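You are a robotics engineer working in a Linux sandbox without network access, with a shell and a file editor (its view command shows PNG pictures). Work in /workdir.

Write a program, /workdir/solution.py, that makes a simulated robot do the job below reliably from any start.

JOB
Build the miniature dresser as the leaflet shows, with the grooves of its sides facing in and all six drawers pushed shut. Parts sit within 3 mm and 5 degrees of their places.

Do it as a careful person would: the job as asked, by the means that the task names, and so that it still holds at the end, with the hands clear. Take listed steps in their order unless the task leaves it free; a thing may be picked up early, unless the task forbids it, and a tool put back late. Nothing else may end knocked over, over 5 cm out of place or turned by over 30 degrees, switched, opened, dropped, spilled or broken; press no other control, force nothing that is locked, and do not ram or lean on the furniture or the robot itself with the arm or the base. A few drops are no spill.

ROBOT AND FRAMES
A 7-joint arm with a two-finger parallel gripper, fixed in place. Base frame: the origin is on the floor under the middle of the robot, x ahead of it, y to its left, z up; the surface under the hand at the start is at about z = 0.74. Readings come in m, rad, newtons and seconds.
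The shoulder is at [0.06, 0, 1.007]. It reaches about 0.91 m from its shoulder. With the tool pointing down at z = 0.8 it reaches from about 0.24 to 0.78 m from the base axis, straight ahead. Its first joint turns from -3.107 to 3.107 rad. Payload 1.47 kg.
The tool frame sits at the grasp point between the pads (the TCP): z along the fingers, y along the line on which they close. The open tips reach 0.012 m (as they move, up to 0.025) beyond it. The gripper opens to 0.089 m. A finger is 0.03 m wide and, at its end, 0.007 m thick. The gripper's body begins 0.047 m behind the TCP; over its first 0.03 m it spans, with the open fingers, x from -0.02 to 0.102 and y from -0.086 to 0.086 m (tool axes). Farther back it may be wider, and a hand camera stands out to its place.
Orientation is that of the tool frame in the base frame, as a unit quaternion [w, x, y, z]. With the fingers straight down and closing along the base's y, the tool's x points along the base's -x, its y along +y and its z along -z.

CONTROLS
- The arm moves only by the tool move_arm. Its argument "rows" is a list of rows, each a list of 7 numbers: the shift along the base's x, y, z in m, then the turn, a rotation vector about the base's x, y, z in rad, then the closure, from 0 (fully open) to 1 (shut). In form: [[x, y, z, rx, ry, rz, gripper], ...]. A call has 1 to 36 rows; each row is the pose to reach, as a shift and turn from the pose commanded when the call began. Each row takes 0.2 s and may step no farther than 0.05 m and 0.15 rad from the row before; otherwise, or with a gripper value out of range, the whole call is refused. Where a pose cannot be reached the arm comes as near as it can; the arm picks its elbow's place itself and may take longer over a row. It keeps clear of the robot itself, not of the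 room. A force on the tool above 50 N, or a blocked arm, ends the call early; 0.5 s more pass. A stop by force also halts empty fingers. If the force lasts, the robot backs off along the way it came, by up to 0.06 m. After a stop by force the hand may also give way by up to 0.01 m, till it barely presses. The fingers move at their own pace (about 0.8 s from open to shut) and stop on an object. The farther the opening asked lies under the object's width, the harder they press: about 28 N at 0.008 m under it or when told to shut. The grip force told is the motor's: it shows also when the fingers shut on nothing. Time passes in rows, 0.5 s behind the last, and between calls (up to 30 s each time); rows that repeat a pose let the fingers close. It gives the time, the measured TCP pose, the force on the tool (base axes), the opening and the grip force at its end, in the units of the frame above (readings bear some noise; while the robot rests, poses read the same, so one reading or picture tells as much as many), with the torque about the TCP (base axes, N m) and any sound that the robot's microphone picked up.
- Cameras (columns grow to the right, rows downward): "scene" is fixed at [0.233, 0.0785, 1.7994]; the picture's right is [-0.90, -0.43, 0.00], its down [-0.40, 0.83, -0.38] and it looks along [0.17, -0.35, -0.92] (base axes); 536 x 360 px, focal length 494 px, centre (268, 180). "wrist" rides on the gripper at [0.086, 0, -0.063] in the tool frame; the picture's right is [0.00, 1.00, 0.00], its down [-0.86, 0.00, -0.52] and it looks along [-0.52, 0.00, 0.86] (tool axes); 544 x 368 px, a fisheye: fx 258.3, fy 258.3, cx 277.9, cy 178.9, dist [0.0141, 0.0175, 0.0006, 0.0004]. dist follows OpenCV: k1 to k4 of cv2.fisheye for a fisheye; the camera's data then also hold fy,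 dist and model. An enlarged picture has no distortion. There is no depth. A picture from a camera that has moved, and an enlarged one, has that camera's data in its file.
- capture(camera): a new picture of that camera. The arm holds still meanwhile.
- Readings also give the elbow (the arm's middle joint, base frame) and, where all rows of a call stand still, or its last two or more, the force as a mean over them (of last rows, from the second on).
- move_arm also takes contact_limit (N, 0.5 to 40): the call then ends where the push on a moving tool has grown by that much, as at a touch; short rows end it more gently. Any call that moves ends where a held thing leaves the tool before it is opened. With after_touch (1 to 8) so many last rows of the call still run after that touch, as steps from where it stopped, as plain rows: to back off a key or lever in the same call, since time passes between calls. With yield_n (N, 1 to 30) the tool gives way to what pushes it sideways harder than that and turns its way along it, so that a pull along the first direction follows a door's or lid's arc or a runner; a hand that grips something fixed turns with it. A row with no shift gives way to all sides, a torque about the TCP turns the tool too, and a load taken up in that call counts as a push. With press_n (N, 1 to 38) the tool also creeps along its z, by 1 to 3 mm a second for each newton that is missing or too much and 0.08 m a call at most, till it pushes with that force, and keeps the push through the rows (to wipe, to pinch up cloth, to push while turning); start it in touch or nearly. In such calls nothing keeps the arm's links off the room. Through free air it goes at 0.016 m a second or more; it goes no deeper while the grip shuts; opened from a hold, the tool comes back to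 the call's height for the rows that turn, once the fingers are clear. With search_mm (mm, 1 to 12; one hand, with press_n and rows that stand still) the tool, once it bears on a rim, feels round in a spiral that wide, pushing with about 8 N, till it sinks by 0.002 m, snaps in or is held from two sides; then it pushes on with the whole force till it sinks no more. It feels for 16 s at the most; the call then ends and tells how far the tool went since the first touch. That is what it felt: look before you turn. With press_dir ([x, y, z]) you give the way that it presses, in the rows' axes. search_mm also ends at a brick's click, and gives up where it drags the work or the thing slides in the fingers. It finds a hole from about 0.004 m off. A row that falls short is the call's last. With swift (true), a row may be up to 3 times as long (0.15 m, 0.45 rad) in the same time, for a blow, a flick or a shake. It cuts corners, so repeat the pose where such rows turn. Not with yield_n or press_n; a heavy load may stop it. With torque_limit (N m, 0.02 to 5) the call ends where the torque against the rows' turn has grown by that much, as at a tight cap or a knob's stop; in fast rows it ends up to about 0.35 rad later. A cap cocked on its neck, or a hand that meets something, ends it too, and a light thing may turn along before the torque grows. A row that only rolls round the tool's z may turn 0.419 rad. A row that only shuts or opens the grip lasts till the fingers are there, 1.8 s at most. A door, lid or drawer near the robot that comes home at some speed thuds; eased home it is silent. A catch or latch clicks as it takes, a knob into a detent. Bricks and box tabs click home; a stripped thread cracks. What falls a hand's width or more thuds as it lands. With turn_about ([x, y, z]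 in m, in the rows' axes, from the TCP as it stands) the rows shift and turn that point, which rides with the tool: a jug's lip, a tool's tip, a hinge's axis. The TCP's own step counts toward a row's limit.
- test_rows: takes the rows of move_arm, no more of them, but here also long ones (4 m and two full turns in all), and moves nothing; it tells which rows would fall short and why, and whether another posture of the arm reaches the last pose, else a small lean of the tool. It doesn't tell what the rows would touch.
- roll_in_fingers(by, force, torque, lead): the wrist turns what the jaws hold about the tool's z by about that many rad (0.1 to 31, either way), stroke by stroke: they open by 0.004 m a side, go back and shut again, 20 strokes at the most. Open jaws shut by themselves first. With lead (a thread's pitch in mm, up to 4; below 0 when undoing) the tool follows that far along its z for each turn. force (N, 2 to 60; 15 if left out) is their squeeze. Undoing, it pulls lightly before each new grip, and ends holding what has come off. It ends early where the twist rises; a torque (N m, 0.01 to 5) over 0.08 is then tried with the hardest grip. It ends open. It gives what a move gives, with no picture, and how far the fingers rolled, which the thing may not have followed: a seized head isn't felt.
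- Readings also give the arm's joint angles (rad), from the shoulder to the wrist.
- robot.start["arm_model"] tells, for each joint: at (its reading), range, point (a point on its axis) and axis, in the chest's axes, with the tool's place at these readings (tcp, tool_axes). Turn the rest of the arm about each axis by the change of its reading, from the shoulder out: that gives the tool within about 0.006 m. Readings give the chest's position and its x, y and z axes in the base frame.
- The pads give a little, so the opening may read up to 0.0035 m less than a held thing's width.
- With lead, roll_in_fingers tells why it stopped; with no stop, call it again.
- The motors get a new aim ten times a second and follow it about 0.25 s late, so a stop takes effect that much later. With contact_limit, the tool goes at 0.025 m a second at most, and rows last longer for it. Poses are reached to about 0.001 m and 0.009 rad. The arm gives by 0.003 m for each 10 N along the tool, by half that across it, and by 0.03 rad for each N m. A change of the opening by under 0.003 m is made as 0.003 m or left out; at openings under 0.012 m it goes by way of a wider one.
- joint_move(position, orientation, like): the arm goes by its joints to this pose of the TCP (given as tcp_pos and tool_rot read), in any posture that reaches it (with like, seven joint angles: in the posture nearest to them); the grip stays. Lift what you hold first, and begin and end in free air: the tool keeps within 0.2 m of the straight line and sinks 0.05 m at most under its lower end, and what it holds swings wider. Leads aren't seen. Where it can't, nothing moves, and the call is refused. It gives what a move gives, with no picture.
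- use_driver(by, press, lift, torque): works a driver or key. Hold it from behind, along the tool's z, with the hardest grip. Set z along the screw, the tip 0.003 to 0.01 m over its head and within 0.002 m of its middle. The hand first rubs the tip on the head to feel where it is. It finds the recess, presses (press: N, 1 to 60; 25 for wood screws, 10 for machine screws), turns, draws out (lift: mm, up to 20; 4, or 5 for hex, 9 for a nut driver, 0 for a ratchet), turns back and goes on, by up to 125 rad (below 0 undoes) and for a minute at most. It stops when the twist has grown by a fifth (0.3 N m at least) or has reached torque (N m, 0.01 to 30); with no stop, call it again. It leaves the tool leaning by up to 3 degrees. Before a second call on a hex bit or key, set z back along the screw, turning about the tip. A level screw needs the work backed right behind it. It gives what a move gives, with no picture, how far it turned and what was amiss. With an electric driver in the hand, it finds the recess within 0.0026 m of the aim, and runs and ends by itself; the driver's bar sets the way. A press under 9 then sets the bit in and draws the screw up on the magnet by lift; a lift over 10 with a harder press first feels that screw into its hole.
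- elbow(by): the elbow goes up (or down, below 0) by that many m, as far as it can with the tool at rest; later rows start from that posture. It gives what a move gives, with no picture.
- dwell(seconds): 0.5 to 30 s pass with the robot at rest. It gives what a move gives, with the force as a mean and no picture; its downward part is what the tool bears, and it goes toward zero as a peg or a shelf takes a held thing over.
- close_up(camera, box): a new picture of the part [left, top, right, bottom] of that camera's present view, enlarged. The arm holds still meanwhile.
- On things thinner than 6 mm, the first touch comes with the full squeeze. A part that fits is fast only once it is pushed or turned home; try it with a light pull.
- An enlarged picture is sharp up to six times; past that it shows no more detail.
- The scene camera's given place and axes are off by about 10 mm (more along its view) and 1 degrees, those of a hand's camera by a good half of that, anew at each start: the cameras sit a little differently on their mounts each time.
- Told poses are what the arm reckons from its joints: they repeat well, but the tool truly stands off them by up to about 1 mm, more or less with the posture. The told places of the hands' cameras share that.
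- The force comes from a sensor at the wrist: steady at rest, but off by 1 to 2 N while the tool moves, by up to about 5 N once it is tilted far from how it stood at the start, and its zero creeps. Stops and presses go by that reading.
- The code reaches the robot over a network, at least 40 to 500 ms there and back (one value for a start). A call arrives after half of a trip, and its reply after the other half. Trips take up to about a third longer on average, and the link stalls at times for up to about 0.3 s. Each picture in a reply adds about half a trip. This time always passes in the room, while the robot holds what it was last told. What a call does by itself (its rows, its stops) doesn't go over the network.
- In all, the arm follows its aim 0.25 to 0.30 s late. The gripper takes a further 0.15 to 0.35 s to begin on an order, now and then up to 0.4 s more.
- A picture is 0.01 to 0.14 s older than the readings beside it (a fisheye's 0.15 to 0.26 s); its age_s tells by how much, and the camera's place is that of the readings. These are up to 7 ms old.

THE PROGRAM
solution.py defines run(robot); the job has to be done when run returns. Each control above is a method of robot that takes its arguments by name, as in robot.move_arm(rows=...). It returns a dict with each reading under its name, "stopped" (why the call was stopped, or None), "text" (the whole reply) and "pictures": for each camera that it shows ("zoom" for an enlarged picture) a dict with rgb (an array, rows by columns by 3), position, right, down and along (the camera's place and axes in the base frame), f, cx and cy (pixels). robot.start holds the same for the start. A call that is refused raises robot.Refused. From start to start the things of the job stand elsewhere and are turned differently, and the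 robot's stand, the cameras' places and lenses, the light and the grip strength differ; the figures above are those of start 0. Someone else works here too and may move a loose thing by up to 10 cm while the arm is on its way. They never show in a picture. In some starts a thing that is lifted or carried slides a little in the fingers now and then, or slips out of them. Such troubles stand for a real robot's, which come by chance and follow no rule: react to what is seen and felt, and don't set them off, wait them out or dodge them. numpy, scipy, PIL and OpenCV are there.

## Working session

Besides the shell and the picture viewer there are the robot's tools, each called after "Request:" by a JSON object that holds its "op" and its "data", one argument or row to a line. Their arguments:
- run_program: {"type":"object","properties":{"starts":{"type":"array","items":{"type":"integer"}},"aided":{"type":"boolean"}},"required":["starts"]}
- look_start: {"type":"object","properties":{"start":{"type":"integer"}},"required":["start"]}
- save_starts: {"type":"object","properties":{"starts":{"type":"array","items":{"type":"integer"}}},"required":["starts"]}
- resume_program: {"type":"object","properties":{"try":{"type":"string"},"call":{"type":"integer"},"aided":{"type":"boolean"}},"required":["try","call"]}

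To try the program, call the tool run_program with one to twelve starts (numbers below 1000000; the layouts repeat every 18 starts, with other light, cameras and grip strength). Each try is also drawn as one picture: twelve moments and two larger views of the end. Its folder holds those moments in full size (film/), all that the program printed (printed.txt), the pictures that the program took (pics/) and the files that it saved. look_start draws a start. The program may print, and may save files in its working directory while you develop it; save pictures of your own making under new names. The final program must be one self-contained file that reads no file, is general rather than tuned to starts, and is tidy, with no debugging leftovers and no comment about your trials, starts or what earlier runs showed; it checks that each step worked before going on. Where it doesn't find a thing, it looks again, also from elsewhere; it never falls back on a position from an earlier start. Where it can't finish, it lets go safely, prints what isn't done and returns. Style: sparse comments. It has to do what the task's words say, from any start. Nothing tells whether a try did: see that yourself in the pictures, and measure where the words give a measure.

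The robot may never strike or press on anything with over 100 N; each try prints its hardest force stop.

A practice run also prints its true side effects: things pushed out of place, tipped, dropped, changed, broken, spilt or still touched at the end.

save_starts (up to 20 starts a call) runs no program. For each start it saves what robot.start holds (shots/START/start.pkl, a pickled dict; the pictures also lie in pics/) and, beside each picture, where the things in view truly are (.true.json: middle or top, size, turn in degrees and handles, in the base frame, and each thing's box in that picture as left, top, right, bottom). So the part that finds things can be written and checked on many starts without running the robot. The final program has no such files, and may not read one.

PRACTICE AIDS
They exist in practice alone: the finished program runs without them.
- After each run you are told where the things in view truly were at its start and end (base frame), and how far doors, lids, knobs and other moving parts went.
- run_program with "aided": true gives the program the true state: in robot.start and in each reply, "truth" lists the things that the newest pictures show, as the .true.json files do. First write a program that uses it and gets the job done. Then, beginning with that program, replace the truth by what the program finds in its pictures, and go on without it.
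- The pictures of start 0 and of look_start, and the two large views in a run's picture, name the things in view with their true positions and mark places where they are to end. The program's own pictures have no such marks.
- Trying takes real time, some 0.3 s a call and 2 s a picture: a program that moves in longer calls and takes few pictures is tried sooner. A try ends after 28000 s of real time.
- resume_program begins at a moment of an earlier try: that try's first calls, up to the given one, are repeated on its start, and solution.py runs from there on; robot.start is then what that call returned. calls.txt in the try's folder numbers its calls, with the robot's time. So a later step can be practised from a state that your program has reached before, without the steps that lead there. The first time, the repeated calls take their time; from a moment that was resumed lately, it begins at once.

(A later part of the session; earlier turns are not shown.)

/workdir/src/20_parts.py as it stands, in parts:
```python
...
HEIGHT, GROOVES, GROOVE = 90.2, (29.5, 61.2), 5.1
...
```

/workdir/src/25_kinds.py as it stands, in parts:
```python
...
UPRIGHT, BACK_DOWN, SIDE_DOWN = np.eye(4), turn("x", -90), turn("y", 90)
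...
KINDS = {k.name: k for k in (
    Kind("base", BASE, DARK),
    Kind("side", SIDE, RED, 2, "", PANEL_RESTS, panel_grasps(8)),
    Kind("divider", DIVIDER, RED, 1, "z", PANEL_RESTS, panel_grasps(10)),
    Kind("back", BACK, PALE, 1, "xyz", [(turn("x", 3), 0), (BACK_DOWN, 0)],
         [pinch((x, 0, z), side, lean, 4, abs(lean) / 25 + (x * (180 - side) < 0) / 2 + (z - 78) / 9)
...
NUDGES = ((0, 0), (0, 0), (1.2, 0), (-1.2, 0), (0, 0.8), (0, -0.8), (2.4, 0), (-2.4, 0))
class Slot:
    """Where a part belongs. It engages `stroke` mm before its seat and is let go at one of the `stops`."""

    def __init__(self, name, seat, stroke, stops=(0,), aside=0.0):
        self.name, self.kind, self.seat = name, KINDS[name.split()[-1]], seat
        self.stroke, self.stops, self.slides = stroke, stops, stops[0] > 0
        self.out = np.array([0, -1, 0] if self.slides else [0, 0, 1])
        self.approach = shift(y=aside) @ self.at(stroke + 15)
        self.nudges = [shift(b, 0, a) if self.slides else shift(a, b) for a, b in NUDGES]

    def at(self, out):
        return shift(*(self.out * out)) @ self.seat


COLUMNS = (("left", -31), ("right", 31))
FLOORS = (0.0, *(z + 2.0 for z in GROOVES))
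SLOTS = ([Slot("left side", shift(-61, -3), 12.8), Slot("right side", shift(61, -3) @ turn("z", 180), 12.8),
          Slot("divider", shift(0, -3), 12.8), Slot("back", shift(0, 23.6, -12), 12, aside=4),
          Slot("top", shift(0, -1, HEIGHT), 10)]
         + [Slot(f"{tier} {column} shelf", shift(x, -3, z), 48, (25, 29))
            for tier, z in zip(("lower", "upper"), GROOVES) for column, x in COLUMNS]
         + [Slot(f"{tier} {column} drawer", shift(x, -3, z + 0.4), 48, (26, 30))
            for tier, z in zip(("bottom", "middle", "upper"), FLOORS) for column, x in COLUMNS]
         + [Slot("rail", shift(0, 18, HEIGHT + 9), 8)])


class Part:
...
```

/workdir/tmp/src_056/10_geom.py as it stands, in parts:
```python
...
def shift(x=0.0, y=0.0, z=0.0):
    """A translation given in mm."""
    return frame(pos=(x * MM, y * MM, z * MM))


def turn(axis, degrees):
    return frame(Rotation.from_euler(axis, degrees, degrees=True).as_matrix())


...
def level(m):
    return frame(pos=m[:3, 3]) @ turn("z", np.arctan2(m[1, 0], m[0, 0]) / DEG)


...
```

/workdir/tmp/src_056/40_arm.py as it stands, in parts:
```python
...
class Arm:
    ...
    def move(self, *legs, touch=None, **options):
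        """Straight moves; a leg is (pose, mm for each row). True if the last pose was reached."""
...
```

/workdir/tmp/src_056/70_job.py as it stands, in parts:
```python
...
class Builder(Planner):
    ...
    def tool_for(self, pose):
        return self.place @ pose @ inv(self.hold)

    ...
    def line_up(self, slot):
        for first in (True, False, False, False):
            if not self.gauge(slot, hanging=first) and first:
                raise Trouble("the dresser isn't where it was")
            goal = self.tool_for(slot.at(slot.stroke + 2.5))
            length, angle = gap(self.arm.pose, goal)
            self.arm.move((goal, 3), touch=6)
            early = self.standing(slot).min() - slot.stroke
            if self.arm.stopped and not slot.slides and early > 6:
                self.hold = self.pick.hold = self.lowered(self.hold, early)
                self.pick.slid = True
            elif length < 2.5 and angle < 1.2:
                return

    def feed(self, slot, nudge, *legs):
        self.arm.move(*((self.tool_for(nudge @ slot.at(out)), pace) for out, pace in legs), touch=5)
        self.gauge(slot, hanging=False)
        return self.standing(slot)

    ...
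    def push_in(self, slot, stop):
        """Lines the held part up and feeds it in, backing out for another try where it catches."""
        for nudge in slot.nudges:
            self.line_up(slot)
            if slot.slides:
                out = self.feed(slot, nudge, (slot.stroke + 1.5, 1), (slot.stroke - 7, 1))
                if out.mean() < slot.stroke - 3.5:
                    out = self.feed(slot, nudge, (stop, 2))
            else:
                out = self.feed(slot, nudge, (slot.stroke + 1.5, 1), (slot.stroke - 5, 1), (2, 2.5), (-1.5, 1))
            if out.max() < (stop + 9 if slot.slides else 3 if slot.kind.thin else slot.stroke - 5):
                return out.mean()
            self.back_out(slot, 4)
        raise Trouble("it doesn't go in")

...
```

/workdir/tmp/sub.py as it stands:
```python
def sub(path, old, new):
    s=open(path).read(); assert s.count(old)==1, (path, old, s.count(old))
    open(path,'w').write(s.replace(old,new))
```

```bash
cd /workdir && grep -n "== back" runs/057_start127/log.txt | head -3; n=$(grep -n "== back" runs/057_start127/log.txt | head -1 | cut -d: -f1); sed -n "$n,+110p" runs/057_start127/log.txt | cut -c1-190
```

```text
283:== back mark 160 t=295
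373:== back mark 204 t=364
564:== back mark 363 t=628
== back mark 160 t=295
  take back[-271.   35.   32.][  0. 179.   5.] cost 1.03 room 9 g [-31.   0.  93.] [ 0.  0. -1.] [ 1.37  1.04 -0.01  0.66 -0.04  1.4   2.15]
  route slack 1.22 z 160
  [161] move_arm rows=22 lim=None t=301.9 p=[248.6 668.8 931.2] F=[0.4 0.3 0.1] w=56.4 q=[ 1.46  0.91 -0.35  0.83  0.25  1.4   1.47] 
  [162] move_arm rows=4 lim=None t=303.3 p=[215.  689.5 928.4] F=[0.2 0.  0.1] w=56.4 q=[ 1.51  1.   -0.4   0.69  0.3   1.45  2.04] 
   planned [ 1.37  0.98 -0.01  0.69 -0.04  1.43  2.15]
  [163] joint_move rows=0 lim=None t=304.7 p=[215.6 690.1 929.6] F=[0.  0.2 0. ] w=56.4 q=[ 1.37  0.99 -0.01  0.67 -0.04  1.45  2.15] 
  [164] move_arm rows=1 lim=None t=305.9 p=[217.2 697.2 902.6] F=[0.  0.5 0.4] w=56.4 q=[ 1.37  1.04 -0.01  0.64 -0.03  1.41  2.15] 
  [165] move_arm rows=1 lim=None t=307.3 p=[217.2 697.2 902.4] F=[0.  0.5 0. ] w=22.3 q=[ 1.37  1.04 -0.01  0.64 -0.03  1.41  2.15] 
  fit 54 @167 back: d=[-0.    0.61 -0.  ][-1.15  0.    0.05] sup=0.70 bal=0.44 ev=59 n=211
  fit 55 @167 back: d=[-0.48 -0.   -0.29][ 0. -0.  0.] sup=0.72 bal=0.58 ev=60 n=206
  [168] move_arm rows=12 lim=6.0 t=312.0 p=[219.3 698.2 841.9] F=[0.2 0.3 0. ] w=22.3 q=[ 1.37  1.02 -0.02  0.87 -0.04  1.2   2.16] 
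  [169] move_arm rows=1 lim=None t=313.5 p=[219.4 698.1 841.7] F=[0.3 0.3 0. ] w=4.0 q=[ 1.37  1.01 -0.02  0.87 -0.04  1.2   2.16] 
  [170] move_arm rows=6 lim=None t=315.3 p=[219.3 697.9 867. ] F=[ 0.1  0.3 -0.5] w=4.0 q=[ 1.37  1.   -0.02  0.83 -0.04  1.26  2.16] 
  fit 56 @172 back held: d=[ 0.01 -0.22  0.  ][-0.2   0.    0.09] sup=0.69 bal=0.46 ev=48 n=192
  fit 57 @172 back held: d=[ 0.17 -0.    0.5 ][-0.  -0.1 -0. ] sup=0.70 bal=0.56 ev=50 n=192
  route slack 1.22 z 230
  [173] move_arm rows=25 lim=None t=322.8 p=[337.9 578.4 999.6] F=[ 0.   0.  -0.7] w=4.0 q=[ 0.91  0.65  0.37  1.08 -0.23  1.44 -0.47] 
  [174] move_arm rows=5 lim=None t=324.5 p=[364.1 549.2 998.3] F=[-0.1  0.5 -0.3] w=4.0 q=[ 0.76  0.61  0.47  1.17 -0.27  1.42 -1.16] 
   planned [ 1.06  0.56  0.    1.18  0.    1.4  -1.3 ]
  [175] joint_move rows=0 lim=None t=325.8 p=[364.3 549.5 998.4] F=[ 0.2  0.3 -0.3] w=4.0 q=[ 1.04  0.57  0.03  1.17 -0.01  1.41 -1.29] 
  [176] move_arm rows=5 lim=None t=327.5 p=[364.8 548.9 875.4] F=[ 0.2  0.1 -0.2] w=4.0 q=[ 1.03  0.62  0.05  1.44 -0.03  1.08 -1.28] 
  fit 58 @178 back held: d=[-0.   -0.32 -0.  ][-0.15  0.    0.04] sup=0.69 bal=0.37 ev=32 n=143
  fit 59 @178 back held: d=[ 0.59 -0.    0.81][-0.    0.41  0.  ] sup=0.68 bal=0.54 ev=32 n=147
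  fit 60 @178 back held: d=[-0.   -0.32 -0.  ][-0.15  0.    0.04] sup=0.69 bal=0.37 ev=32 n=143
  fit 61 @178 back held: d=[-0.51 -0.    0.35][ 0.   -1.18 -0.  ] sup=0.67 bal=0.57 ev=36 n=148
  fit 62 @178 base+: d=[ 0.43  0.48 -0.07][ 0.01 -0.02  0.03] sup=0.82 bal=0.79 ev=85 n=278
  gauge True 25.2 26.6
  [179] move_arm rows=5 lim=6.0 t=330.6 p=[362.4 546.4 864.6] F=[ 0.3  0.3 -0.3] w=4.0 q=[ 1.03  0.62  0.05  1.48 -0.04  1.04 -1.27] 
  fit 63 @181 back held: d=[-0.   -0.38 -0.  ][-0.24  0.    0.11] sup=0.63 bal=0.36 ev=34 n=151
  fit 64 @181 back held: d=[-0.19 -0.    0.71][-0.   -0.76 -0.  ] sup=0.61 bal=0.49 ev=33 n=163
  fit 65 @181 back held: d=[-0.   -0.38 -0.  ][-0.24  0.    0.11] sup=0.63 bal=0.36 ev=34 n=151
  fit 66 @181 back held: d=[-0.22 -0.    0.57][-0.   -1.11 -0.  ] sup=0.61 bal=0.55 ev=33 n=161
  fit 67 @181 base+: d=[-0.21 -0.22 -0.2 ][ 0.   -0.02  0.06] sup=0.86 bal=0.83 ev=99 n=272
  gauge True 14.1 16.9
  [182] move_arm rows=1 lim=6.0 t=333.1 p=[362.1 546.4 864.1] F=[ 0.1  0.2 -0.4] w=4.0 q=[ 1.02  0.62  0.06  1.48 -0.02  1.04 -1.28] 
  fit 68 @184 back held: d=[-0.   -0.54 -0.  ][-0.29  0.    0.11] sup=0.63 bal=0.37 ev=34 n=151
  fit 69 @184 back held: d=[ 0.5  -0.    0.87][-0.    0.24  0.  ] sup=0.61 bal=0.54 ev=33 n=152
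  fit 70 @184 back held: d=[-0.   -0.54 -0.  ][-0.29  0.    0.11] sup=0.63 bal=0.37 ev=34 n=151
  fit 71 @184 back held: d=[0.84 0.   0.52][-0.    0.21  0.  ] sup=0.61 bal=0.54 ev=32 n=150
  fit 72 @184 base+: d=[ 0.    0.   -0.28][-0.01 -0.02 -0.  ] sup=0.84 bal=0.81 ev=97 n=270
  gauge True 12.7 14.9
  [185] move_arm rows=1 lim=6.0 t=335.4 p=[362.4 546.3 863.3] F=[ 0.1  0.3 -0.1] w=4.0 q=[ 1.03  0.63  0.05  1.47 -0.04  1.06 -1.27] 
  [186] move_arm rows=15 lim=5.0 t=338.2 p=[361.8 546.6 858. ] F=[ 0.1  0.4 -0.5] w=4.0 q=[ 1.03  0.63  0.05  1.47 -0.04  1.04 -1.26] STOP stopped in row 11: the force on the tool changed by
  fit 73 @188 back held: d=[-0.   -0.28 -0.  ][-0.18 -0.    0.16] sup=0.66 bal=0.48 ev=34 n=144
  fit 74 @188 back held: d=[-0.06 -0.    0.02][-0.   -0.15 -0.  ] sup=0.66 bal=0.51 ev=34 n=142
  fit 75 @188 back held: d=[-0.   -0.28 -0.  ][-0.18 -0.    0.16] sup=0.66 bal=0.48 ev=34 n=144
  fit 76 @188 back held: d=[ 0.06 -0.    0.13][-0.   -0.35  0.  ] sup=0.68 bal=0.53 ev=35 n=142
  fit 77 @188 base+: d=[ 0.45 -0.56 -0.1 ][ 0.02 -0.02 -0.03] sup=0.80 bal=0.77 ev=85 n=256
  gauge True 8.6 10.0
!! back out back 4
  [189] move_arm rows=3 lim=None t=341.0 p=[362.5 546.6 865.4] F=[ 0.3  0.1 -0.5] w=4.0 q=[ 1.03  0.62  0.05  1.46 -0.04  1.06 -1.26] 
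  fit 78 @191 back held: d=[ 0.   -0.02 -0.  ][-0.16 -0.    0.16] sup=0.65 bal=0.36 ev=34 n=150
  fit 79 @191 back held: d=[ 0.89 -0.    2.81][-0.    0.72  0.  ] sup=0.58 bal=0.50 ev=31 n=155
  fit 80 @191 back held: d=[ 0.   -0.02 -0.  ][-0.16 -0.    0.16] sup=0.65 bal=0.36 ev=34 n=150
  fit 81 @191 back held: d=[1.99 0.   1.45][-0.    0.49  0.  ] sup=0.60 bal=0.52 ev=32 n=151
  slid? sup 0.50 ev 20 [ 0.27 -0.54  8.57]
  fit 82 @191 base+: d=[ 0.01  0.27 -0.08][ 0.01 -0.03 -0.02] sup=0.82 bal=0.79 ev=89 n=267
  gauge True 13.2 13.7
  [192] move_arm rows=1 lim=6.0 t=344.0 p=[363.  545.  865.6] F=[ 0.2  0.1 -0.4] w=4.0 q=[ 1.03  0.61  0.05  1.48 -0.05  1.04 -1.27] 
  [193] move_arm rows=15 lim=5.0 t=347.7 p=[361.3 546.  852.8] F=[-1.3  1.   4. ] w=4.0 q=[ 1.03  0.63  0.05  1.49 -0.06  1.02 -1.26] 
   OFF [-0.94  0.67  2.84] 0.4967018774335077
  fit 83 @195 back held: d=[ 0.  -0.1 -0. ][-0.26 -0.    0.34] sup=0.63 bal=0.37 ev=30 n=133
  fit 84 @195 back held: d=[ 0.63 -0.    2.31][-0.   -0.38  0.  ] sup=0.56 bal=0.37 ev=26 n=143
  fit 85 @195 back held: d=[ 0.  -0.1 -0. ][-0.26 -0.    0.34] sup=0.63 bal=0.37 ev=30 n=133
  fit 86 @195 back held: d=[ 0.32 -0.    2.07][-0.   -2.11 -0.  ] sup=0.59 bal=0.53 ev=29 n=133
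  fit 87 @195 base+: d=[ 0.14  0.09 -0.03][-0.   -0.03  0.17] sup=0.85 bal=0.82 ev=92 n=257
  gauge True 0.8 3.9
!! back out back 4
  [196] move_arm rows=7 lim=None t=351.2 p=[362.7 545.1 865.5] F=[ 0.3  0.1 -0.4] w=4.0 q=[ 1.02  0.61  0.06  1.48 -0.05  1.04 -1.27] 
   OFF [ 1.4  -0.9  -2.33] 0.25617392030615
  fit 88 @198 back held: d=[ 0.   -0.29 -0.  ][-0.29 -0.    0.18] sup=0.61 bal=0.33 ev=28 n=145
  fit 89 @198 back held: d=[ 0.37 -0.    1.28][-0.   -0.23  0.  ] sup=0.56 bal=0.33 ev=27 n=150
  fit 90 @198 back held: d=[ 0.   -0.29 -0.  ][-0.29 -0.    0.18] sup=0.61 bal=0.33 ev=28 n=145
  fit 91 @198 back held: d=[ 3.   -0.    2.32][-0.    0.72  0.  ] sup=0.59 bal=0.51 ev=31 n=154
  slid? sup 0.55 ev 24 [ 2.65 -0.76  6.01]
  fit 92 @198 base+: d=[-0.09  0.25 -0.03][ 0.01 -0.01  0.15] sup=0.85 bal=0.81 ev=92 n=263
  gauge True 14.6 16.9
  [199] move_arm rows=1 lim=6.0 t=354.3 p=[362.8 545.7 863.8] F=[ 0.2 -0.1 -0.4] w=4.0 q=[ 1.01  0.62  0.07  1.47 -0.03  1.05 -1.28] 
  [200] move_arm rows=15 lim=5.0 t=358.3 p=[362.6 546.  851.2] F=[0.1 0.8 0.4] w=4.0 q=[ 1.01  0.64  0.07  1.49 -0.04  1.02 -1.28] STOP stopped in row 15: the force on the tool changed by as
  fit 93 @202 back held: d=[ 0.  -0.3 -0. ][-0.24 -0.    0.3 ] sup=0.62 bal=0.37 ev=32 n=144
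  fit 94 @202 back held: d=[ 0.01 -0.   -0.05][-0.   -0.01  0.  ] sup=0.64 bal=0.37 ev=32 n=140
  fit 95 @202 back held: d=[ 0.  -0.3 -0. ][-0.24 -0.    0.3 ] sup=0.62 bal=0.37 ev=32 n=144
  fit 96 @202 back held: d=[ 0.41 -0.    0.25][-0.   -0.16 -0.  ] sup=0.64 bal=0.38 ev=33 n=138
  fit 97 @202 base+: d=[ 0.18 -0.27 -0.11][ 0.01 -0.    0.14] sup=0.85 bal=0.83 ev=100 n=277
  gauge True 2.5 2.9
  pushed in: out 2.74 stop 0
  [203] move_arm rows=1 lim=None t=361.7 p=[362.9 545.  851.4] F=[0.2 0.3 0. ] w=12.1 q=[ 1.01  0.63  0.07  1.5  -0.04  1.01 -1.28] 
  [204] move_arm rows=8 lim=None t=363.9 p=[363.4 544.9 912.1] F=[0.2 0.2 0. ] w=12.1 q=[ 1.    0.57  0.08  1.42 -0.04  1.15 -1.28] 
   OFF [ 0.58 -1.01  0.9 ] 0.5826421969296911
== back mark 204 t=364
  route slack 1.11 z 143
  [205] move_arm rows=14 lim=None t=367.4 p=[342.5 480.  932.6] F=[-0.1  0.1 -0.1] w=12.1 q=[ 0.73  0.2   0.34  1.97 -0.17  0.8  -2.77] 
   OFF [ 0.74 -1.47  1.07] 0.5990018737983329
   planned [ 1.06  0.19 -0.01  1.97 -0.08  0.78 -2.82]
  [206] joint_move rows=0 lim=None t=368.6 p=[341.8 481.6 931.4] F=[0. 0. 0.] w=12.1 q=[ 1.06  0.19 -0.    1.97 -0.08  0.78 -2.82] 
  fit 98 @208 base+: d=[-0.19  0.59 -0.13][ 0.05 -0.03 -0.08] sup=0.75 bal=0.75 ev=223 n=813
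  fit 99 @208 back: d=[-0.01  1.53  2.36][-1.24 -2.46  1.67] sup=0.32 bal=0.19 ev=5 n=156
  fit 100 @208 back: d=[-2.68  0.11 -1.06][-0.87 -5.27  1.37] sup=0.74 bal=0.25 ev=33 n=164
  route slack 1.25 z 163
  [209] move_arm rows=7 lim=None t=372.4 p=[325.7 514.1 931.7] F=[0.  0.5 0.4] w=12.1 q=[ 1.19  0.3  -0.05  1.79 -0.2   0.93 -2.06] 
  fit 101 @211 base+: d=[ 0.53 -0.31 -0.29][ 0.03 -0.09 -0.02] sup=0.77 bal=0.77 ev=249 n=817
  fit 102 @211 back: d=[1.07 0.04 1.2 ][-0.12 -0.26  0.89] sup=0.34 bal=0.26 ev=5 n=144
  fit 103 @211 back: d=[-3.26  3.04 -3.41][-0.16 -3.2   3.03] sup=0.75 bal=0.34 ev=31 n=113
  EXAMINED back out 2.6 False site [0.56 0.74] 0.6
!! back: it doesn't sit in its place
  route slack 1.24 z 163
  [212] move_arm rows=9 lim=None t=376.4 p=[346.6 576.  960.5] F=[ 0.7 -0.1  0. ] w=12.1 q=[ 0.87  0.86  0.12  0.86  0.41  1.62 -1.95] 
  [213] move_arm rows=1 lim=None t=378.0 p=[347.  575.7 960.2] F=[ 0.8 -0.2 -0.1] w=88.7 q=[ 0.87  0.86  0.11  0.86  0.41  1.62 -1.95] 
  [216] move_arm rows=5 lim=None t=380.9 p=[444.5 481.5 960.5] F=[ 0.9 -0.2 -0.2] w=88.7 q=[ 0.7   0.85  0.04  0.85  0.42  1.74 -2.15] 
  route slack 1.22 z 192
```

View /workdir/runs/057_start127/film.png

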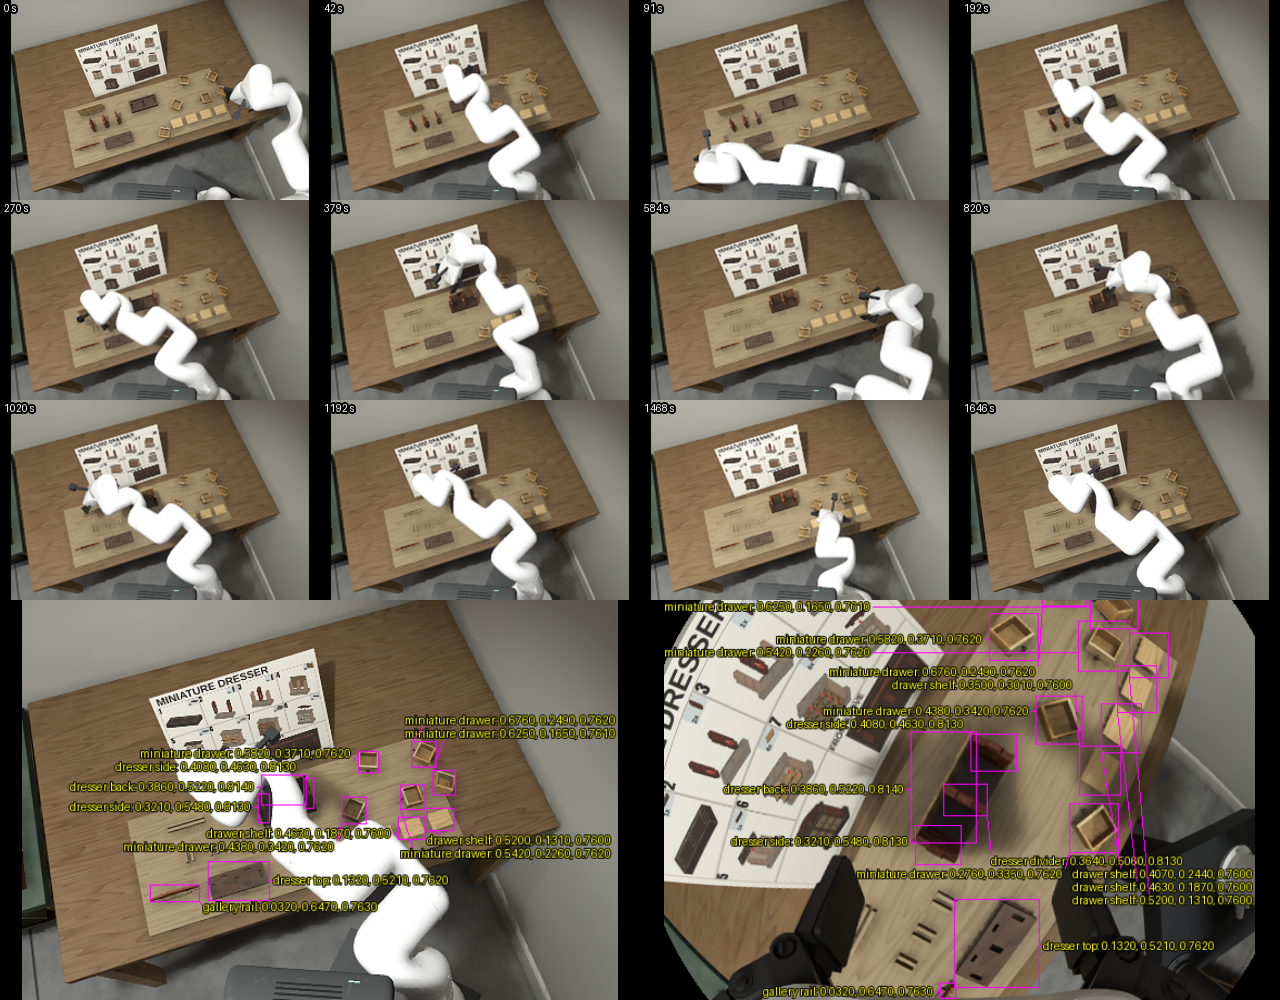

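```bash
cd /workdir && python3 - <<'E'
import cv2,numpy as np
ims=[cv2.imread(f'runs/057_start127/fit_{k:03d}_0.jpg') for k in (55,57,69,74,96,100)]
ims=[cv2.resize(i,(540,540)) for i in ims]
ims=[(255*(i/255)**0.7).astype(np.uint8) for i in ims]
cv2.imwrite('tmp/m.png',np.vstack([np.hstack(ims[:3]),np.hstack(ims[3:])]))
E
for d in runs/035_* runs/057_* runs/032_*; do [ -f $d/log.txt ] && echo $d $(awk '/^== back/{f=1} /^== top/{f=0} f&&/back out|pushed in|EXAMINED|!! back/{printf "%s | ", $0}' $d/log.txt | cut -c1-200); done; sed -n '373,470p' runs/057_start127/log.txt | grep -v "move_arm\|route\|planned\|joint_move" | cut -c1-200 | tail -22
```

```text
runs/035_start100 !! back out back 4 | pushed in: out 0.16 stop 0 | EXAMINED back out -0.2 True site [-0.17 1.14] -0.5 |
runs/035_start101 pushed in: out 0.14 stop 0 | EXAMINED back out 1.1 True site [0.87 0.28] -0.2 |
runs/035_start102 pushed in: out -0.38 stop 0 | EXAMINED back out 0.7 True site [-0.42 0.77] 0.1 |
runs/035_start103 !! back out back 4 | !! back out back 4 | !! back out back 4 | pushed in: out 2.46 stop 0 | EXAMINED back out 1.1 True site [-2.15 -0.88] -0.4 |
runs/035_start104 pushed in: out -0.98 stop 0 | EXAMINED back out -0.8 True site [0.55 1.58] 0.1 |
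runs/035_start105 !! back out back 4 | !! back out back 4 | pushed in: out -1.70 stop 0 | EXAMINED back out 0.4 True site [2.27 0.48] -0.4 |
runs/035_start106 pushed in: out 0.68 stop 0 | EXAMINED back out 1.6 True site [-0.67 -0.21] -0.1 |
runs/035_start107 pushed in: out 0.14 stop 0 | EXAMINED back out 1.1 True site [0.15 0.8 ] -0.0 |
runs/035_start99 !! back: the arm was stopped on its way (stopped in row 6: the held thing left the tool; the commanded pose is now the measured one) | !! back: the arm was stopped on its way (stopped in row 8: the he
runs/057_start118 pushed in: out 0.27 stop 0 | EXAMINED back out -0.3 True site [0.62 2.05] 0.3 |
runs/057_start119 pushed in: out -0.76 stop 0 | EXAMINED back out -1.1 True site [0.12 0.61] 0.2 |
runs/057_start120 pushed in: out -0.35 stop 0 | EXAMINED back out -0.0 True site [-0.15 0.97] -0.2 |
runs/057_start121 pushed in: out 0.70 stop 0 | EXAMINED back out -0.6 True site [-0.01 1.3 ] 0.3 |
runs/057_start122 pushed in: out -0.99 stop 0 | EXAMINED back out -1.1 True site [0.25 1.11] 0.1 |
runs/057_start123 pushed in: out -1.17 stop 0 | EXAMINED back out 0.0 True site [1.38 0.28] 0.1 |
runs/057_start124 pushed in: out 0.18 stop 0 | EXAMINED back out 0.5 True site [0.18 1.47] 0.3 |
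runs/057_start125 pushed in: out 0.19 stop 0 | EXAMINED back out 0.2 True site [0.83 0.19] 0.2 |
runs/057_start126 !! back out back 4 | pushed in: out 0.04 stop 0 | EXAMINED back out -0.6 True site [-0.38 1.04] 0.0 |
runs/057_start127 !! back out back 4 | !! back out back 4 | pushed in: out 2.74 stop 0 | EXAMINED back out 2.6 False site [0.56 0.74] 0.6 | !! back: it doesn't sit in its place | !! back: no back can be brought to
runs/057_start128 !! back out back 4 | pushed in: out -1.06 stop 0 | EXAMINED back out -1.1 True site [ 1.14 -0.67] 0.4 |
runs/057_start129 pushed in: out -0.15 stop 0 | EXAMINED back out -0.4 True site [-1.67 -0. ] 0.1 |
runs/032_start90 !! back out back 18 | !! back: the back isn't seen in the fingers | !! back: no back can be brought to its place | !! back: no back can be brought to its place | !! back: no back can be brought to its
runs/032_start91 pushed in: out 0.29 stop 0 | EXAMINED back out 0.2 True site [0.74 1.46] 0.2 |
runs/032_start92 pushed in: out -0.52 stop 0 | EXAMINED back out -0.4 True site [ 1.73 -0.03] -0.2 |
runs/032_start93 pushed in: out 0.59 stop 0 | EXAMINED back out -0.2 True site [-0.11 0.86] 0.2 |
runs/032_start94 pushed in: out -0.66 stop 0 | EXAMINED back out -0.0 True site [ 1.01 -0.76] 0.5 |
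runs/032_start95
runs/032_start96 !! back out back 4 | !! back out back 4 | !! back out back 4 | !! back out back 4 | !! back out back 4 | !! back out back 4 | !! back out back 4 | !! back out back 4 | !! back out back 18 | !! back: i
runs/032_start97 !! back out back 4 | pushed in: out -0.48 stop 0 | EXAMINED back out 0.0 True site [ 0.44 -0.44] 0.1 |
runs/032_start98 !! back: no back can be brought to its place | !! back: there is no free way | !! back out back 4 | pushed in: out -1.99 stop 0 | EXAMINED back out -0.0 True site [-0.2 -0.55] -0.4 |
    identify back[-166. -119.   32.][-6. -0. -0.] same=True
    identify back[-166. -119.   32.][-6. -0.  0.] same=True
    identify back[35. 27. 34.][3. 2. 1.] same=True
  FOUND 15 drawer[165. -64.  -7.][ 1. -0. 47.] drawer[251.  59.  -7.][  0.   0. -21.] top[-175. -156.   -7.][ 0.  0. -0.] drawer[  57. -190.   -7.][ -0.   1. 155.] shelf[ 215. -159.   -8.][-179.   -0.
    judge drawer[165. -64.  -7.][ 0.  0. 47.] 0.76 views 4 like 0.53
    judge drawer[251.  59.  -7.][  0.   0. -21.] 0.72 views 4 like 0.56
    judge top[-175. -156.   -7.][ 0. -0.  0.] 0.73 views 2 like 0.82
    judge drawer[  57. -190.   -7.][  0.   1. 155.] 0.67 views 4 like 0.49
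    judge shelf[ 215. -159.   -8.][-179.    0.    0.] 0.66 views 2 like 0.60
    judge drawer[405.  32.  -7.][   1.    0. -135.] 0.76 views 2 like 0.62
    judge rail[-335. -137.   -5.][  0.  -1. 180.] 0.73 views 4 like 0.63
    judge drawer[328. -76.  -7.][  0.  -0. -92.] 0.78 views 4 like 0.55
    judge shelf[ 375. -159.   -8.][-179.    0.    4.] 0.64 views 3 like 0.80
    judge shelf[ 135. -158.   -9.][-179.    0.    1.] 0.59 views 4 like 0.61
    judge shelf[ 295. -158.  -10.][ -0.   7. 180.] 0.58 views 4 like 0.74
    judge drawer[424. -64.  -8.][ 19.   6. 149.] 0.72 views 2 like 0.59
    judge back[ 235. -134.   31.][1. 0. 0.] 0.43 views 1 like 0.54
    judge back[43. 29. 31.][4. 0. 1.] 0.38 views 1 like 0.53
    judge back[ 369. -198.  -19.][-69. -68.  71.] 0.41 views 2 like 0.51
    judge back[ 368. -157.  -18.][-69. -68.  70.] 0.39 views 2 like 0.45
    judge back[ 355. -174.  -25.][-89.  -2.  -1.] 0.39 views 2 like 0.43
    judge back[ 295. -198.  -18.][-70. -70.  69.] 0.38 views 2 like 0.46
```

View /workdir/tmp/m.png

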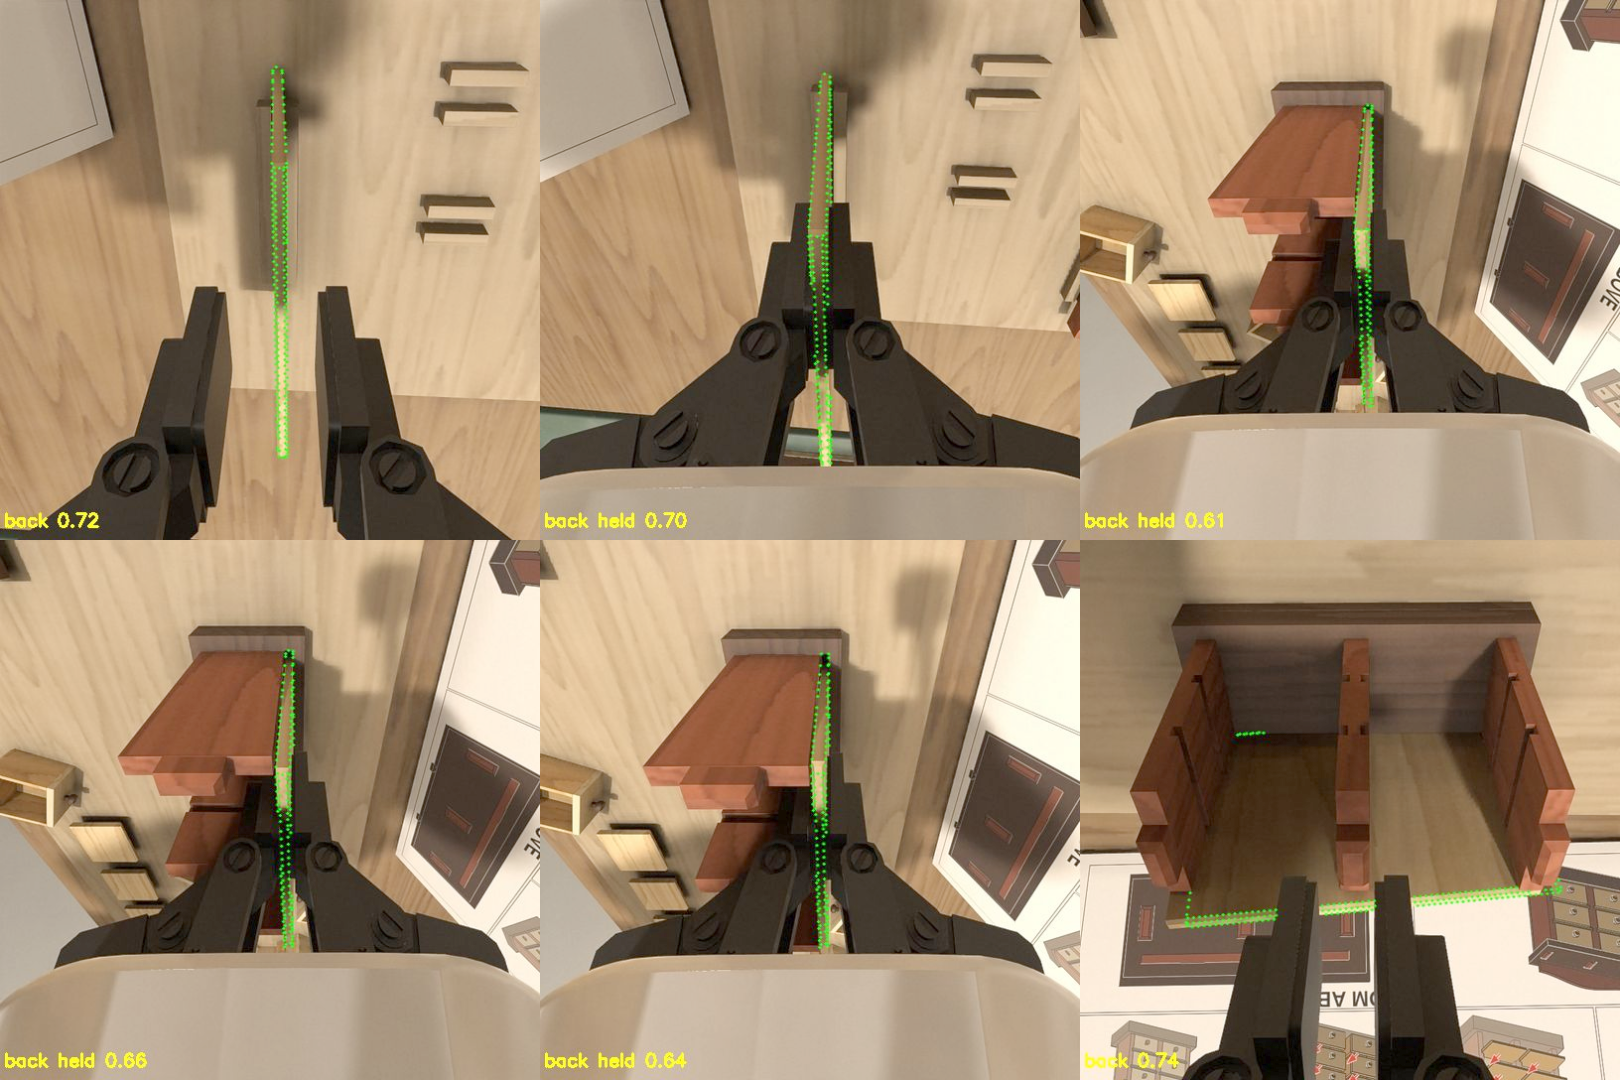

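```bash
cd /workdir && python3 - <<'E'
import sys; sys.path.insert(0,'tmp')
from sub import sub
sub('src/25_kinds.py', '''    """Where a part belongs. It engages `stroke` mm before its seat and is let go at one of the `stops`."""

    def __init__(self, name, seat, stroke, stops=(0,), aside=0.0):
        self.name, self.kind, self.seat = name, KINDS[name.split()[-1]], seat
        self.stroke, self.stops, self.slides = stroke, stops, stops[0] > 0
        self.out = np.array([0, -1, 0] if self.slides else [0, 0, 1])
        self.approach = shift(y=aside) @ self.at(stroke + 15)
        self.nudges = [shift(b, 0, a) if self.slides else shift(a, b) for a, b in NUDGES]

    def at(self, out):
        return shift(*(self.out * out)) @ self.seat

''', '''    """Where a part belongs. It engages `stroke` mm before its seat and is let go at one of the `stops`."""

    def __init__(self, name, seat, stroke, stops=(0,)):
        self.name, self.kind, self.seat = name, KINDS[name.split()[-1]], seat
        self.stroke, self.stops, self.slides = stroke, stops, stops[0] > 0
        self.out = np.array([0, -1, 0] if self.slides else [0, 0, 1])
        self.approach, self.ready = self.at(stroke + 15), self.at(stroke + 2.5)
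        self.entry = [self.at(stroke + 1.5), self.at(stroke - (7 if self.slides else 5))]
        self.nudges = [shift(b, 0, a) if self.slides else shift(a, b) for a, b in NUDGES]

    def at(self, out):
        return shift(*(self.out * out)) @ self.seat


class BackSlot(Slot):
    """The back dips one corner into its groove, slides it to the groove's end, and then rocks level."""

    def __init__(self):
        super().__init__("back", shift(0, 23.6, -12), 12)
        self.approach, self.ready, *self.entry = (
            self.at(out) @ shift(x - 65, y) @ turn("y", -tilt) @ shift(65) for x, y, out, tilt in
            ((3, 4, 25, 4), (3, 0, 14.5, 4), (3, 0, 13.5, 4), (3, 0, 7, 4), (-1.8, 0, 7, 4), (-1.8, 0, 6, 0)))
        self.nudges = [shift(y=y) for y in (0, 0, 0.8, -0.8, 1.5, -1.5)]

''')
sub('src/25_kinds.py', '''          Slot("divider", shift(0, -3), 12.8), Slot("back", shift(0, 23.6, -12), 12, aside=4),
          Slot("top", shift(0, -1, HEIGHT), 10)]''', '''          Slot("divider", shift(0, -3), 12.8), BackSlot(), Slot("top", shift(0, -1, HEIGHT), 10)]''')
sub('src/25_kinds.py', '''[(turn("x", 3), 0), (BACK_DOWN, 0)],''', '''[(turn("x", 3), 0), (BACK_DOWN, 0), (UPRIGHT, 15)],''')
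sub('src/70_job.py', '''            goal = self.tool_for(slot.at(slot.stroke + 2.5))''', '''            goal = self.tool_for(slot.ready)''')
sub('src/70_job.py', '''        self.arm.move(*((self.tool_for(nudge @ slot.at(out)), pace) for out, pace in legs), touch=5)''',
 '''        self.arm.move(*((self.tool_for(nudge @ pose), pace) for pose, pace in legs), touch=5)''')
sub('src/70_job.py', '''        for nudge in slot.nudges:
            self.line_up(slot)
            if slot.slides:
                out = self.feed(slot, nudge, (slot.stroke + 1.5, 1), (slot.stroke - 7, 1))
                if out.mean() < slot.stroke - 3.5:
                    out = self.feed(slot, nudge, (stop, 2))
            else:
                out = self.feed(slot, nudge, (slot.stroke + 1.5, 1), (slot.stroke - 5, 1), (2, 2.5), (-1.5, 1))
''', '''        entry = [(pose, 1) for pose in slot.entry]
        for nudge in slot.nudges:
            self.line_up(slot)
            if slot.slides:
                out = self.feed(slot, nudge, *entry)
                if out.mean() < slot.stroke - 3.5:
                    out = self.feed(slot, nudge, (slot.at(stop), 2))
            else:
                out = self.feed(slot, nudge, *entry, (slot.at(2), 2.5), (slot.at(-1.5), 1))
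''')
E
cat dev/x_next.py dev/resume.py dev/x_panels.py; grep -n "rail" runs/057_start122/log.txt | head -5; awk '/^== rail/{f=1} f' runs/057_start122/log.txt | grep -v "route\|planned\|OFF" | cut -c1-150 | head -70
```

```text
def main(b):
    slot = next(s for s in SLOTS if s not in b.done)
    b.fill(slot)
    print('done', [s.name for s in b.done])
import sys,pickle
run,call=sys.argv[1],int(sys.argv[2])
M=pickle.load(open(f'/workdir/runs/{run}/log.pkl','rb'))['marks']; w=M[call]
F=pickle.load(open(f'/workdir/runs/{sys.argv[3]}/log.pkl','rb'))['marks'] if len(sys.argv)>3 else M
w['first']=F[min(F)]['parts']
if len(sys.argv)>3: w.pop('stands',None)
open('/workdir/solution.py','a').write(f'\nRESUME = {pickle.dumps(w)!r}\n')

def WHICH(rng): return [0, 1, 2]
def main(b):
    for slot in SLOTS[:3]:
        try: b.fill(slot)
        except Trouble as t:
            print('FAILED', t); break
93:    judge rail[-335. -139.   -5.][  -0.    3. -180.] 0.67 views 3 like 0.58
127:    identify rail[-335. -140.   -5.][0. 0. 0.] same=True
128:    judge rail[-335. -140.   -5.][0. 0. 0.] 0.69 views 6 like 0.60
170:  FOUND 16 drawer[273.  42.  -7.][ -0.   0. -80.] drawer[319. -45.  -7.][  -0.   -0. -135.] drawer[178.  30.  -8.][  -1.    1. -167.] side[-150.  -54.   36.][-0.  0.  0.] divider[-215.  -54.   36.][-0.  0. -0.] side[-280.  -54.   36.][   0.   -0. -180.] rail[-335. -140.   -5.][0. 0. 0.] shelf[ 215. -157.   -9.][-180.   -0.   -4.] drawer[195. -49.  -7.][  0.  -0. -55.] back[-270.   32.   31.][-178.   -0.   -0.] drawer[  -2. -219.   -7.][0. 0. 5.] shelf[ 136. -157.   -8.][   0. -180.    1.] drawer[426.   8.  -8.][ 5. 14. 36.] top[-175. -157.   -6.][0. 0. 0.] shelf[ 295. -154.   -9.][178.   0.   0.] shelf[ 391. -156.   -8.][180.   0.  -0.]
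424:  FOUND 16 drawer[277.  43.  -7.][ -1.   1. -79.] drawer[323. -44.  -7.][  -1.    0. -135.] drawer[182.  32.  -8.][  -1.   -0. -167.] rail[-335. -140.   -5.][0. 0. 0.] shelf[ 218. -156.  -10.][180.   1.   3.] drawer[199. -47.  -8.][ -0.   0. -55.] drawer[  -2. -219.   -7.][0. 0. 5.] shelf[ 136. -157.   -8.][   0. -180.    1.] drawer[430.  10.  -8.][ 4. 14. 36.] shelf[ 299. -155.  -10.][179.   0.   1.] shelf[ 382. -153.   -9.][  -1.    1. -176.]
== rail mark 616 t=1007
  take rail[-335. -140.   -5.][0. 0. 0.] cost 0.80 room 9 g [ 0.  0. 30.] [ 0.  0. -1.] [ 1.56  0.59 -0.    1.57 -0.    0.97 -0.79]
  [617] move_arm rows=15 lim=None t=1011.5 p=[ 67.3 612.1 928.9] F=[-0.7 -1.4  0.6] w=72.0 q=[ 1.38  0.53  0.25  1.45 -0.14  1.18 -0.71] 
  [618] move_arm rows=3 lim=None t=1012.6 p=[ 66.4 611.6 847.2] F=[-1.  -1.   0.9] w=72.0 q=[ 1.37  0.61  0.24  1.56 -0.17  0.99 -0.69] 
  [619] move_arm rows=1 lim=None t=1014.0 p=[ 66.1 611.3 846.6] F=[-0.8 -1.   0.8] w=22.4 q=[ 1.37  0.61  0.24  1.56 -0.17  0.99 -0.69] 
  fit 282 @621 rail: d=[ 0.   -0.84  0.  ][-1.83 -0.    0.15] sup=0.60 bal=0.25 ev=32 n=174
  fit 283 @621 rail: d=[ 0.61 -0.    0.01][-0.    0.01  0.  ] sup=0.62 bal=0.34 ev=33 n=170
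  [622] move_arm rows=12 lim=6.0 t=1018.4 p=[ 67.1 611.6 786.9] F=[-0.7 -1.   0.9] w=22.4 q=[ 1.36  0.72  0.24  1.57 -0.18  0.9  -0.69] 
  [623] move_arm rows=1 lim=None t=1019.7 p=[ 67.  611.3 786.5] F=[-0.5 -1.   0.7] w=5.2 q=[ 1.36  0.72  0.24  1.57 -0.18  0.9  -0.69] 
  [624] move_arm rows=5 lim=None t=1021.3 p=[ 66.7 611.1 812.1] F=[-0.6 -0.7  0.7] w=5.2 q=[ 1.36  0.67  0.25  1.56 -0.17  0.95 -0.69] 
  fit 284 @626 rail held: d=[-0.01  0.31 -0.  ][ 0.32 -0.    0.16] sup=0.66 bal=0.27 ev=29 n=110
  fit 285 @626 rail held: d=[-0.18  0.   -0.1 ][0.   0.01 0.  ] sup=0.68 bal=0.33 ev=30 n=109
  fit 286 @626 rail held: d=[-0.01  0.31 -0.  ][ 0.32 -0.    0.16] sup=0.66 bal=0.27 ev=29 n=110
  fit 287 @626 rail held: d=[-0.24 -0.    0.04][ 0.   -0.05 -0.  ] sup=0.68 bal=0.33 ev=30 n=108
  [627] move_arm rows=17 lim=None t=1027.6 p=[418.8 483.4 968.5] F=[-0.9 -0.8  0.5] w=5.2 q=[ 0.82  0.46  0.15  1.44 -0.08  1.25 -1.38] 
  [628] move_arm rows=2 lim=None t=1029.3 p=[419.  483.7 920.2] F=[-0.8 -1.   0.4] w=5.2 q=[ 0.85  0.48  0.1   1.53 -0.07  1.13 -1.38] 
  fit 288 @630 rail held: d=[-0.   0.5  0. ][ 0.15 -0.    0.16] sup=0.69 bal=0.35 ev=22 n=84
  fit 289 @630 rail held: d=[-0.09  0.   -0.04][0.   0.01 0.  ] sup=0.69 bal=0.35 ev=22 n=84
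  fit 290 @630 rail held: d=[-0.   0.5  0. ][ 0.15 -0.    0.16] sup=0.69 bal=0.35 ev=22 n=84
  fit 291 @630 rail held: d=[-0.15  0.    0.08][ 0.   -0.03 -0.  ] sup=0.70 bal=0.35 ev=22 n=84
  fit 292 @630 base+: d=[-0.65 -0.25 -0.32][-0.01 -0.   -0.01] sup=0.80 bal=0.69 ev=104 n=273
  gauge True 22.9 23.5
  [631] move_arm rows=5 lim=6.0 t=1032.4 p=[417.9 483.5 906.8] F=[-0.8 -0.6  0.6] w=5.2 q=[ 0.85  0.49  0.11  1.55 -0.07  1.09 -1.38] 
  fit 293 @633 rail held: d=[0.   0.34 0.  ][ 0.2  -0.    0.22] sup=0.68 bal=0.30 ev=22 n=84
  fit 294 @633 rail held: d=[ 0.18 -0.    0.17][ 0.   -0.02 -0.  ] sup=0.69 bal=0.32 ev=22 n=84
  fit 295 @633 rail held: d=[0.   0.34 0.  ][ 0.2  -0.    0.22] sup=0.68 bal=0.30 ev=22 n=84
  fit 296 @633 rail held: d=[ 0.24 -0.    0.08][ 0.   -0.05 -0.  ] sup=0.70 bal=0.33 ev=22 n=82
  fit 297 @633 base+: d=[-0.23  0.05 -0.24][ 0.01 -0.01  0.01] sup=0.78 bal=0.67 ev=107 n=322
  gauge True 9.6 10.2
  [634] move_arm rows=1 lim=6.0 t=1034.6 p=[418.  483.5 907.2] F=[-0.9 -0.7  0.6] w=5.2 q=[ 0.85  0.49  0.11  1.55 -0.07  1.09 -1.38] 
  [635] move_arm rows=13 lim=5.0 t=1036.8 p=[418.8 483.6 905.5] F=[-0.9 -0.7  1.2] w=5.2 q=[ 0.85  0.5   0.11  1.55 -0.07  1.09 -1.38] STOP stopped in
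  fit 298 @637 rail held: d=[-0.    0.15  0.  ][ 0.28 -0.    0.21] sup=0.68 bal=0.32 ev=21 n=85
  fit 299 @637 rail held: d=[-0.09  0.   -0.05][ 0.   -0.01  0.  ] sup=0.67 bal=0.32 ev=20 n=85
  fit 300 @637 rail held: d=[-0.    0.15  0.  ][ 0.28 -0.    0.21] sup=0.68 bal=0.32 ev=21 n=85
  fit 301 @637 rail held: d=[-0.14 -0.   -0.01][ 0.   -0.08 -0.  ] sup=0.68 bal=0.33 ev=21 n=84
  fit 302 @637 base+: d=[ 0.33 -0.12 -0.23][-0.01 -0.04 -0.02] sup=0.83 bal=0.72 ev=110 n=312
  gauge True 8.2 8.7
!! back out rail 4
  [638] move_arm rows=2 lim=None t=1039.3 p=[418.9 483.6 909.5] F=[-0.9 -0.6  0.3] w=5.2 q=[ 0.85  0.49  0.11  1.55 -0.07  1.1  -1.38] 
  fit 303 @640 rail held: d=[-0.    0.64  0.  ][ 0.18 -0.    0.21] sup=0.68 bal=0.36 ev=21 n=84
  fit 304 @640 rail held: d=[-0.02  0.    0.03][ 0. -0.  0.] sup=0.69 bal=0.37 ev=22 n=85
  fit 305 @640 rail held: d=[-0.    0.64  0.  ][ 0.18 -0.    0.21] sup=0.68 bal=0.36 ev=21 n=84
  fit 306 @640 rail held: d=[-0.05  0.    0.12][ 0.   -0.03 -0.  ] sup=0.70 bal=0.36 ev=22 n=85
  fit 307 @640 base+: d=[-0.    0.11 -0.38][-0.01 -0.02 -0.04] sup=0.81 bal=0.71 ev=111 n=307
  gauge True 11.7 12.3
  [641] move_arm rows=1 lim=6.0 t=1041.5 p=[418.3 484.  907.7] F=[-1.1 -0.5  0.6] w=5.2 q=[ 0.84  0.5   0.11  1.55 -0.06  1.1  -1.39] 
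  [642] move_arm rows=13 lim=5.0 t=1043.6 p=[418.8 484.4 905.5] F=[-1.1 -1.1  1.3] w=5.2 q=[ 0.84  0.5   0.11  1.55 -0.06  1.09 -1.39] STOP stopped in
  fit 308 @644 rail held: d=[-0.    0.35  0.  ][ 0.24 -0.    0.2 ] sup=0.66 bal=0.32 ev=20 n=84
  fit 309 @644 rail held: d=[-0.09  0.   -0.04][ 0.   -0.02  0.  ] sup=0.67 bal=0.30 ev=21 n=85
  fit 310 @644 rail held: d=[-0.    0.35  0.  ][ 0.24 -0.    0.2 ] sup=0.66 bal=0.32 ev=20 n=84
  fit 311 @644 rail held: d=[-0.01 -0.    0.08][ 0.   -0.07 -0.  ] sup=0.66 bal=0.32 ev=20 n=84
  fit 312 @644 base+: d=[-0.09  0.27 -0.35][ 0.   -0.03  0.07] sup=0.81 bal=0.70 ev=112 n=316
  gauge True 8.2 8.6
!! back out rail 4
  [645] move_arm rows=2 lim=None t=1046.0 p=[418.5 483.6 909.3] F=[-0.8 -0.8  0.5] w=5.2 q=[ 0.84  0.49  0.11  1.55 -0.06  1.1  -1.39] 
  fit 313 @647 rail held: d=[-0.    0.37 -0.  ][0.22 0.   0.22] sup=0.67 bal=0.33 ev=21 n=84
  fit 314 @647 rail held: d=[-0.16  0.   -0.15][0.   0.04 0.  ] sup=0.67 bal=0.35 ev=20 n=85
  fit 315 @647 rail held: d=[-0.    0.37 -0.  ][0.22 0.   0.22] sup=0.67 bal=0.33 ev=21 n=84
  fit 316 @647 rail held: d=[-0.2   0.   -0.03][0.   0.12 0.  ] sup=0.68 bal=0.36 ev=21 n=85
  fit 317 @647 base+: d=[-0.07 -0.22 -0.3 ][-0.   -0.03 -0.01] sup=0.81 bal=0.70 ev=108 n=298
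  gauge True 11.4 11.9
  [648] move_arm rows=1 lim=6.0 t=1048.2 p=[418.7 483.6 907.7] F=[-0.5 -0.8  0.6] w=5.2 q=[ 0.84  0.49  0.11  1.55 -0.06  1.1  -1.39] 
  [649] move_arm rows=14 lim=5.0 t=1050.6 p=[419.4 482.6 905.5] F=[-0.7 -0.9  1.3] w=5.2 q=[ 0.84  0.5   0.11  1.55 -0.06  1.09 -1.39] STOP stopped in
  fit 318 @651 rail held: d=[-0.    0.84  0.  ][ 0.27 -0.    0.22] sup=0.69 bal=0.33 ev=21 n=82
  fit 319 @651 rail held: d=[-0.09  0.   -0.04][ 0.    0.01 -0.  ] sup=0.70 bal=0.33 ev=22 n=82
  fit 320 @651 rail held: d=[-0.    0.84  0.  ][ 0.27 -0.    0.22] sup=0.69 bal=0.33 ev=21 n=82
  fit 321 @651 rail held: d=[-0.13  0.    0.07][ 0.   -0.01 -0.  ] sup=0.70 bal=0.33 ev=22 n=82
  fit 322 @651 base+: d=[-0.33  0.6  -0.33][-0.   -0.03  0.  ] sup=0.81 bal=0.68 ev=113 n=320
  gauge True 8.3 8.7
!! back out rail 4
```

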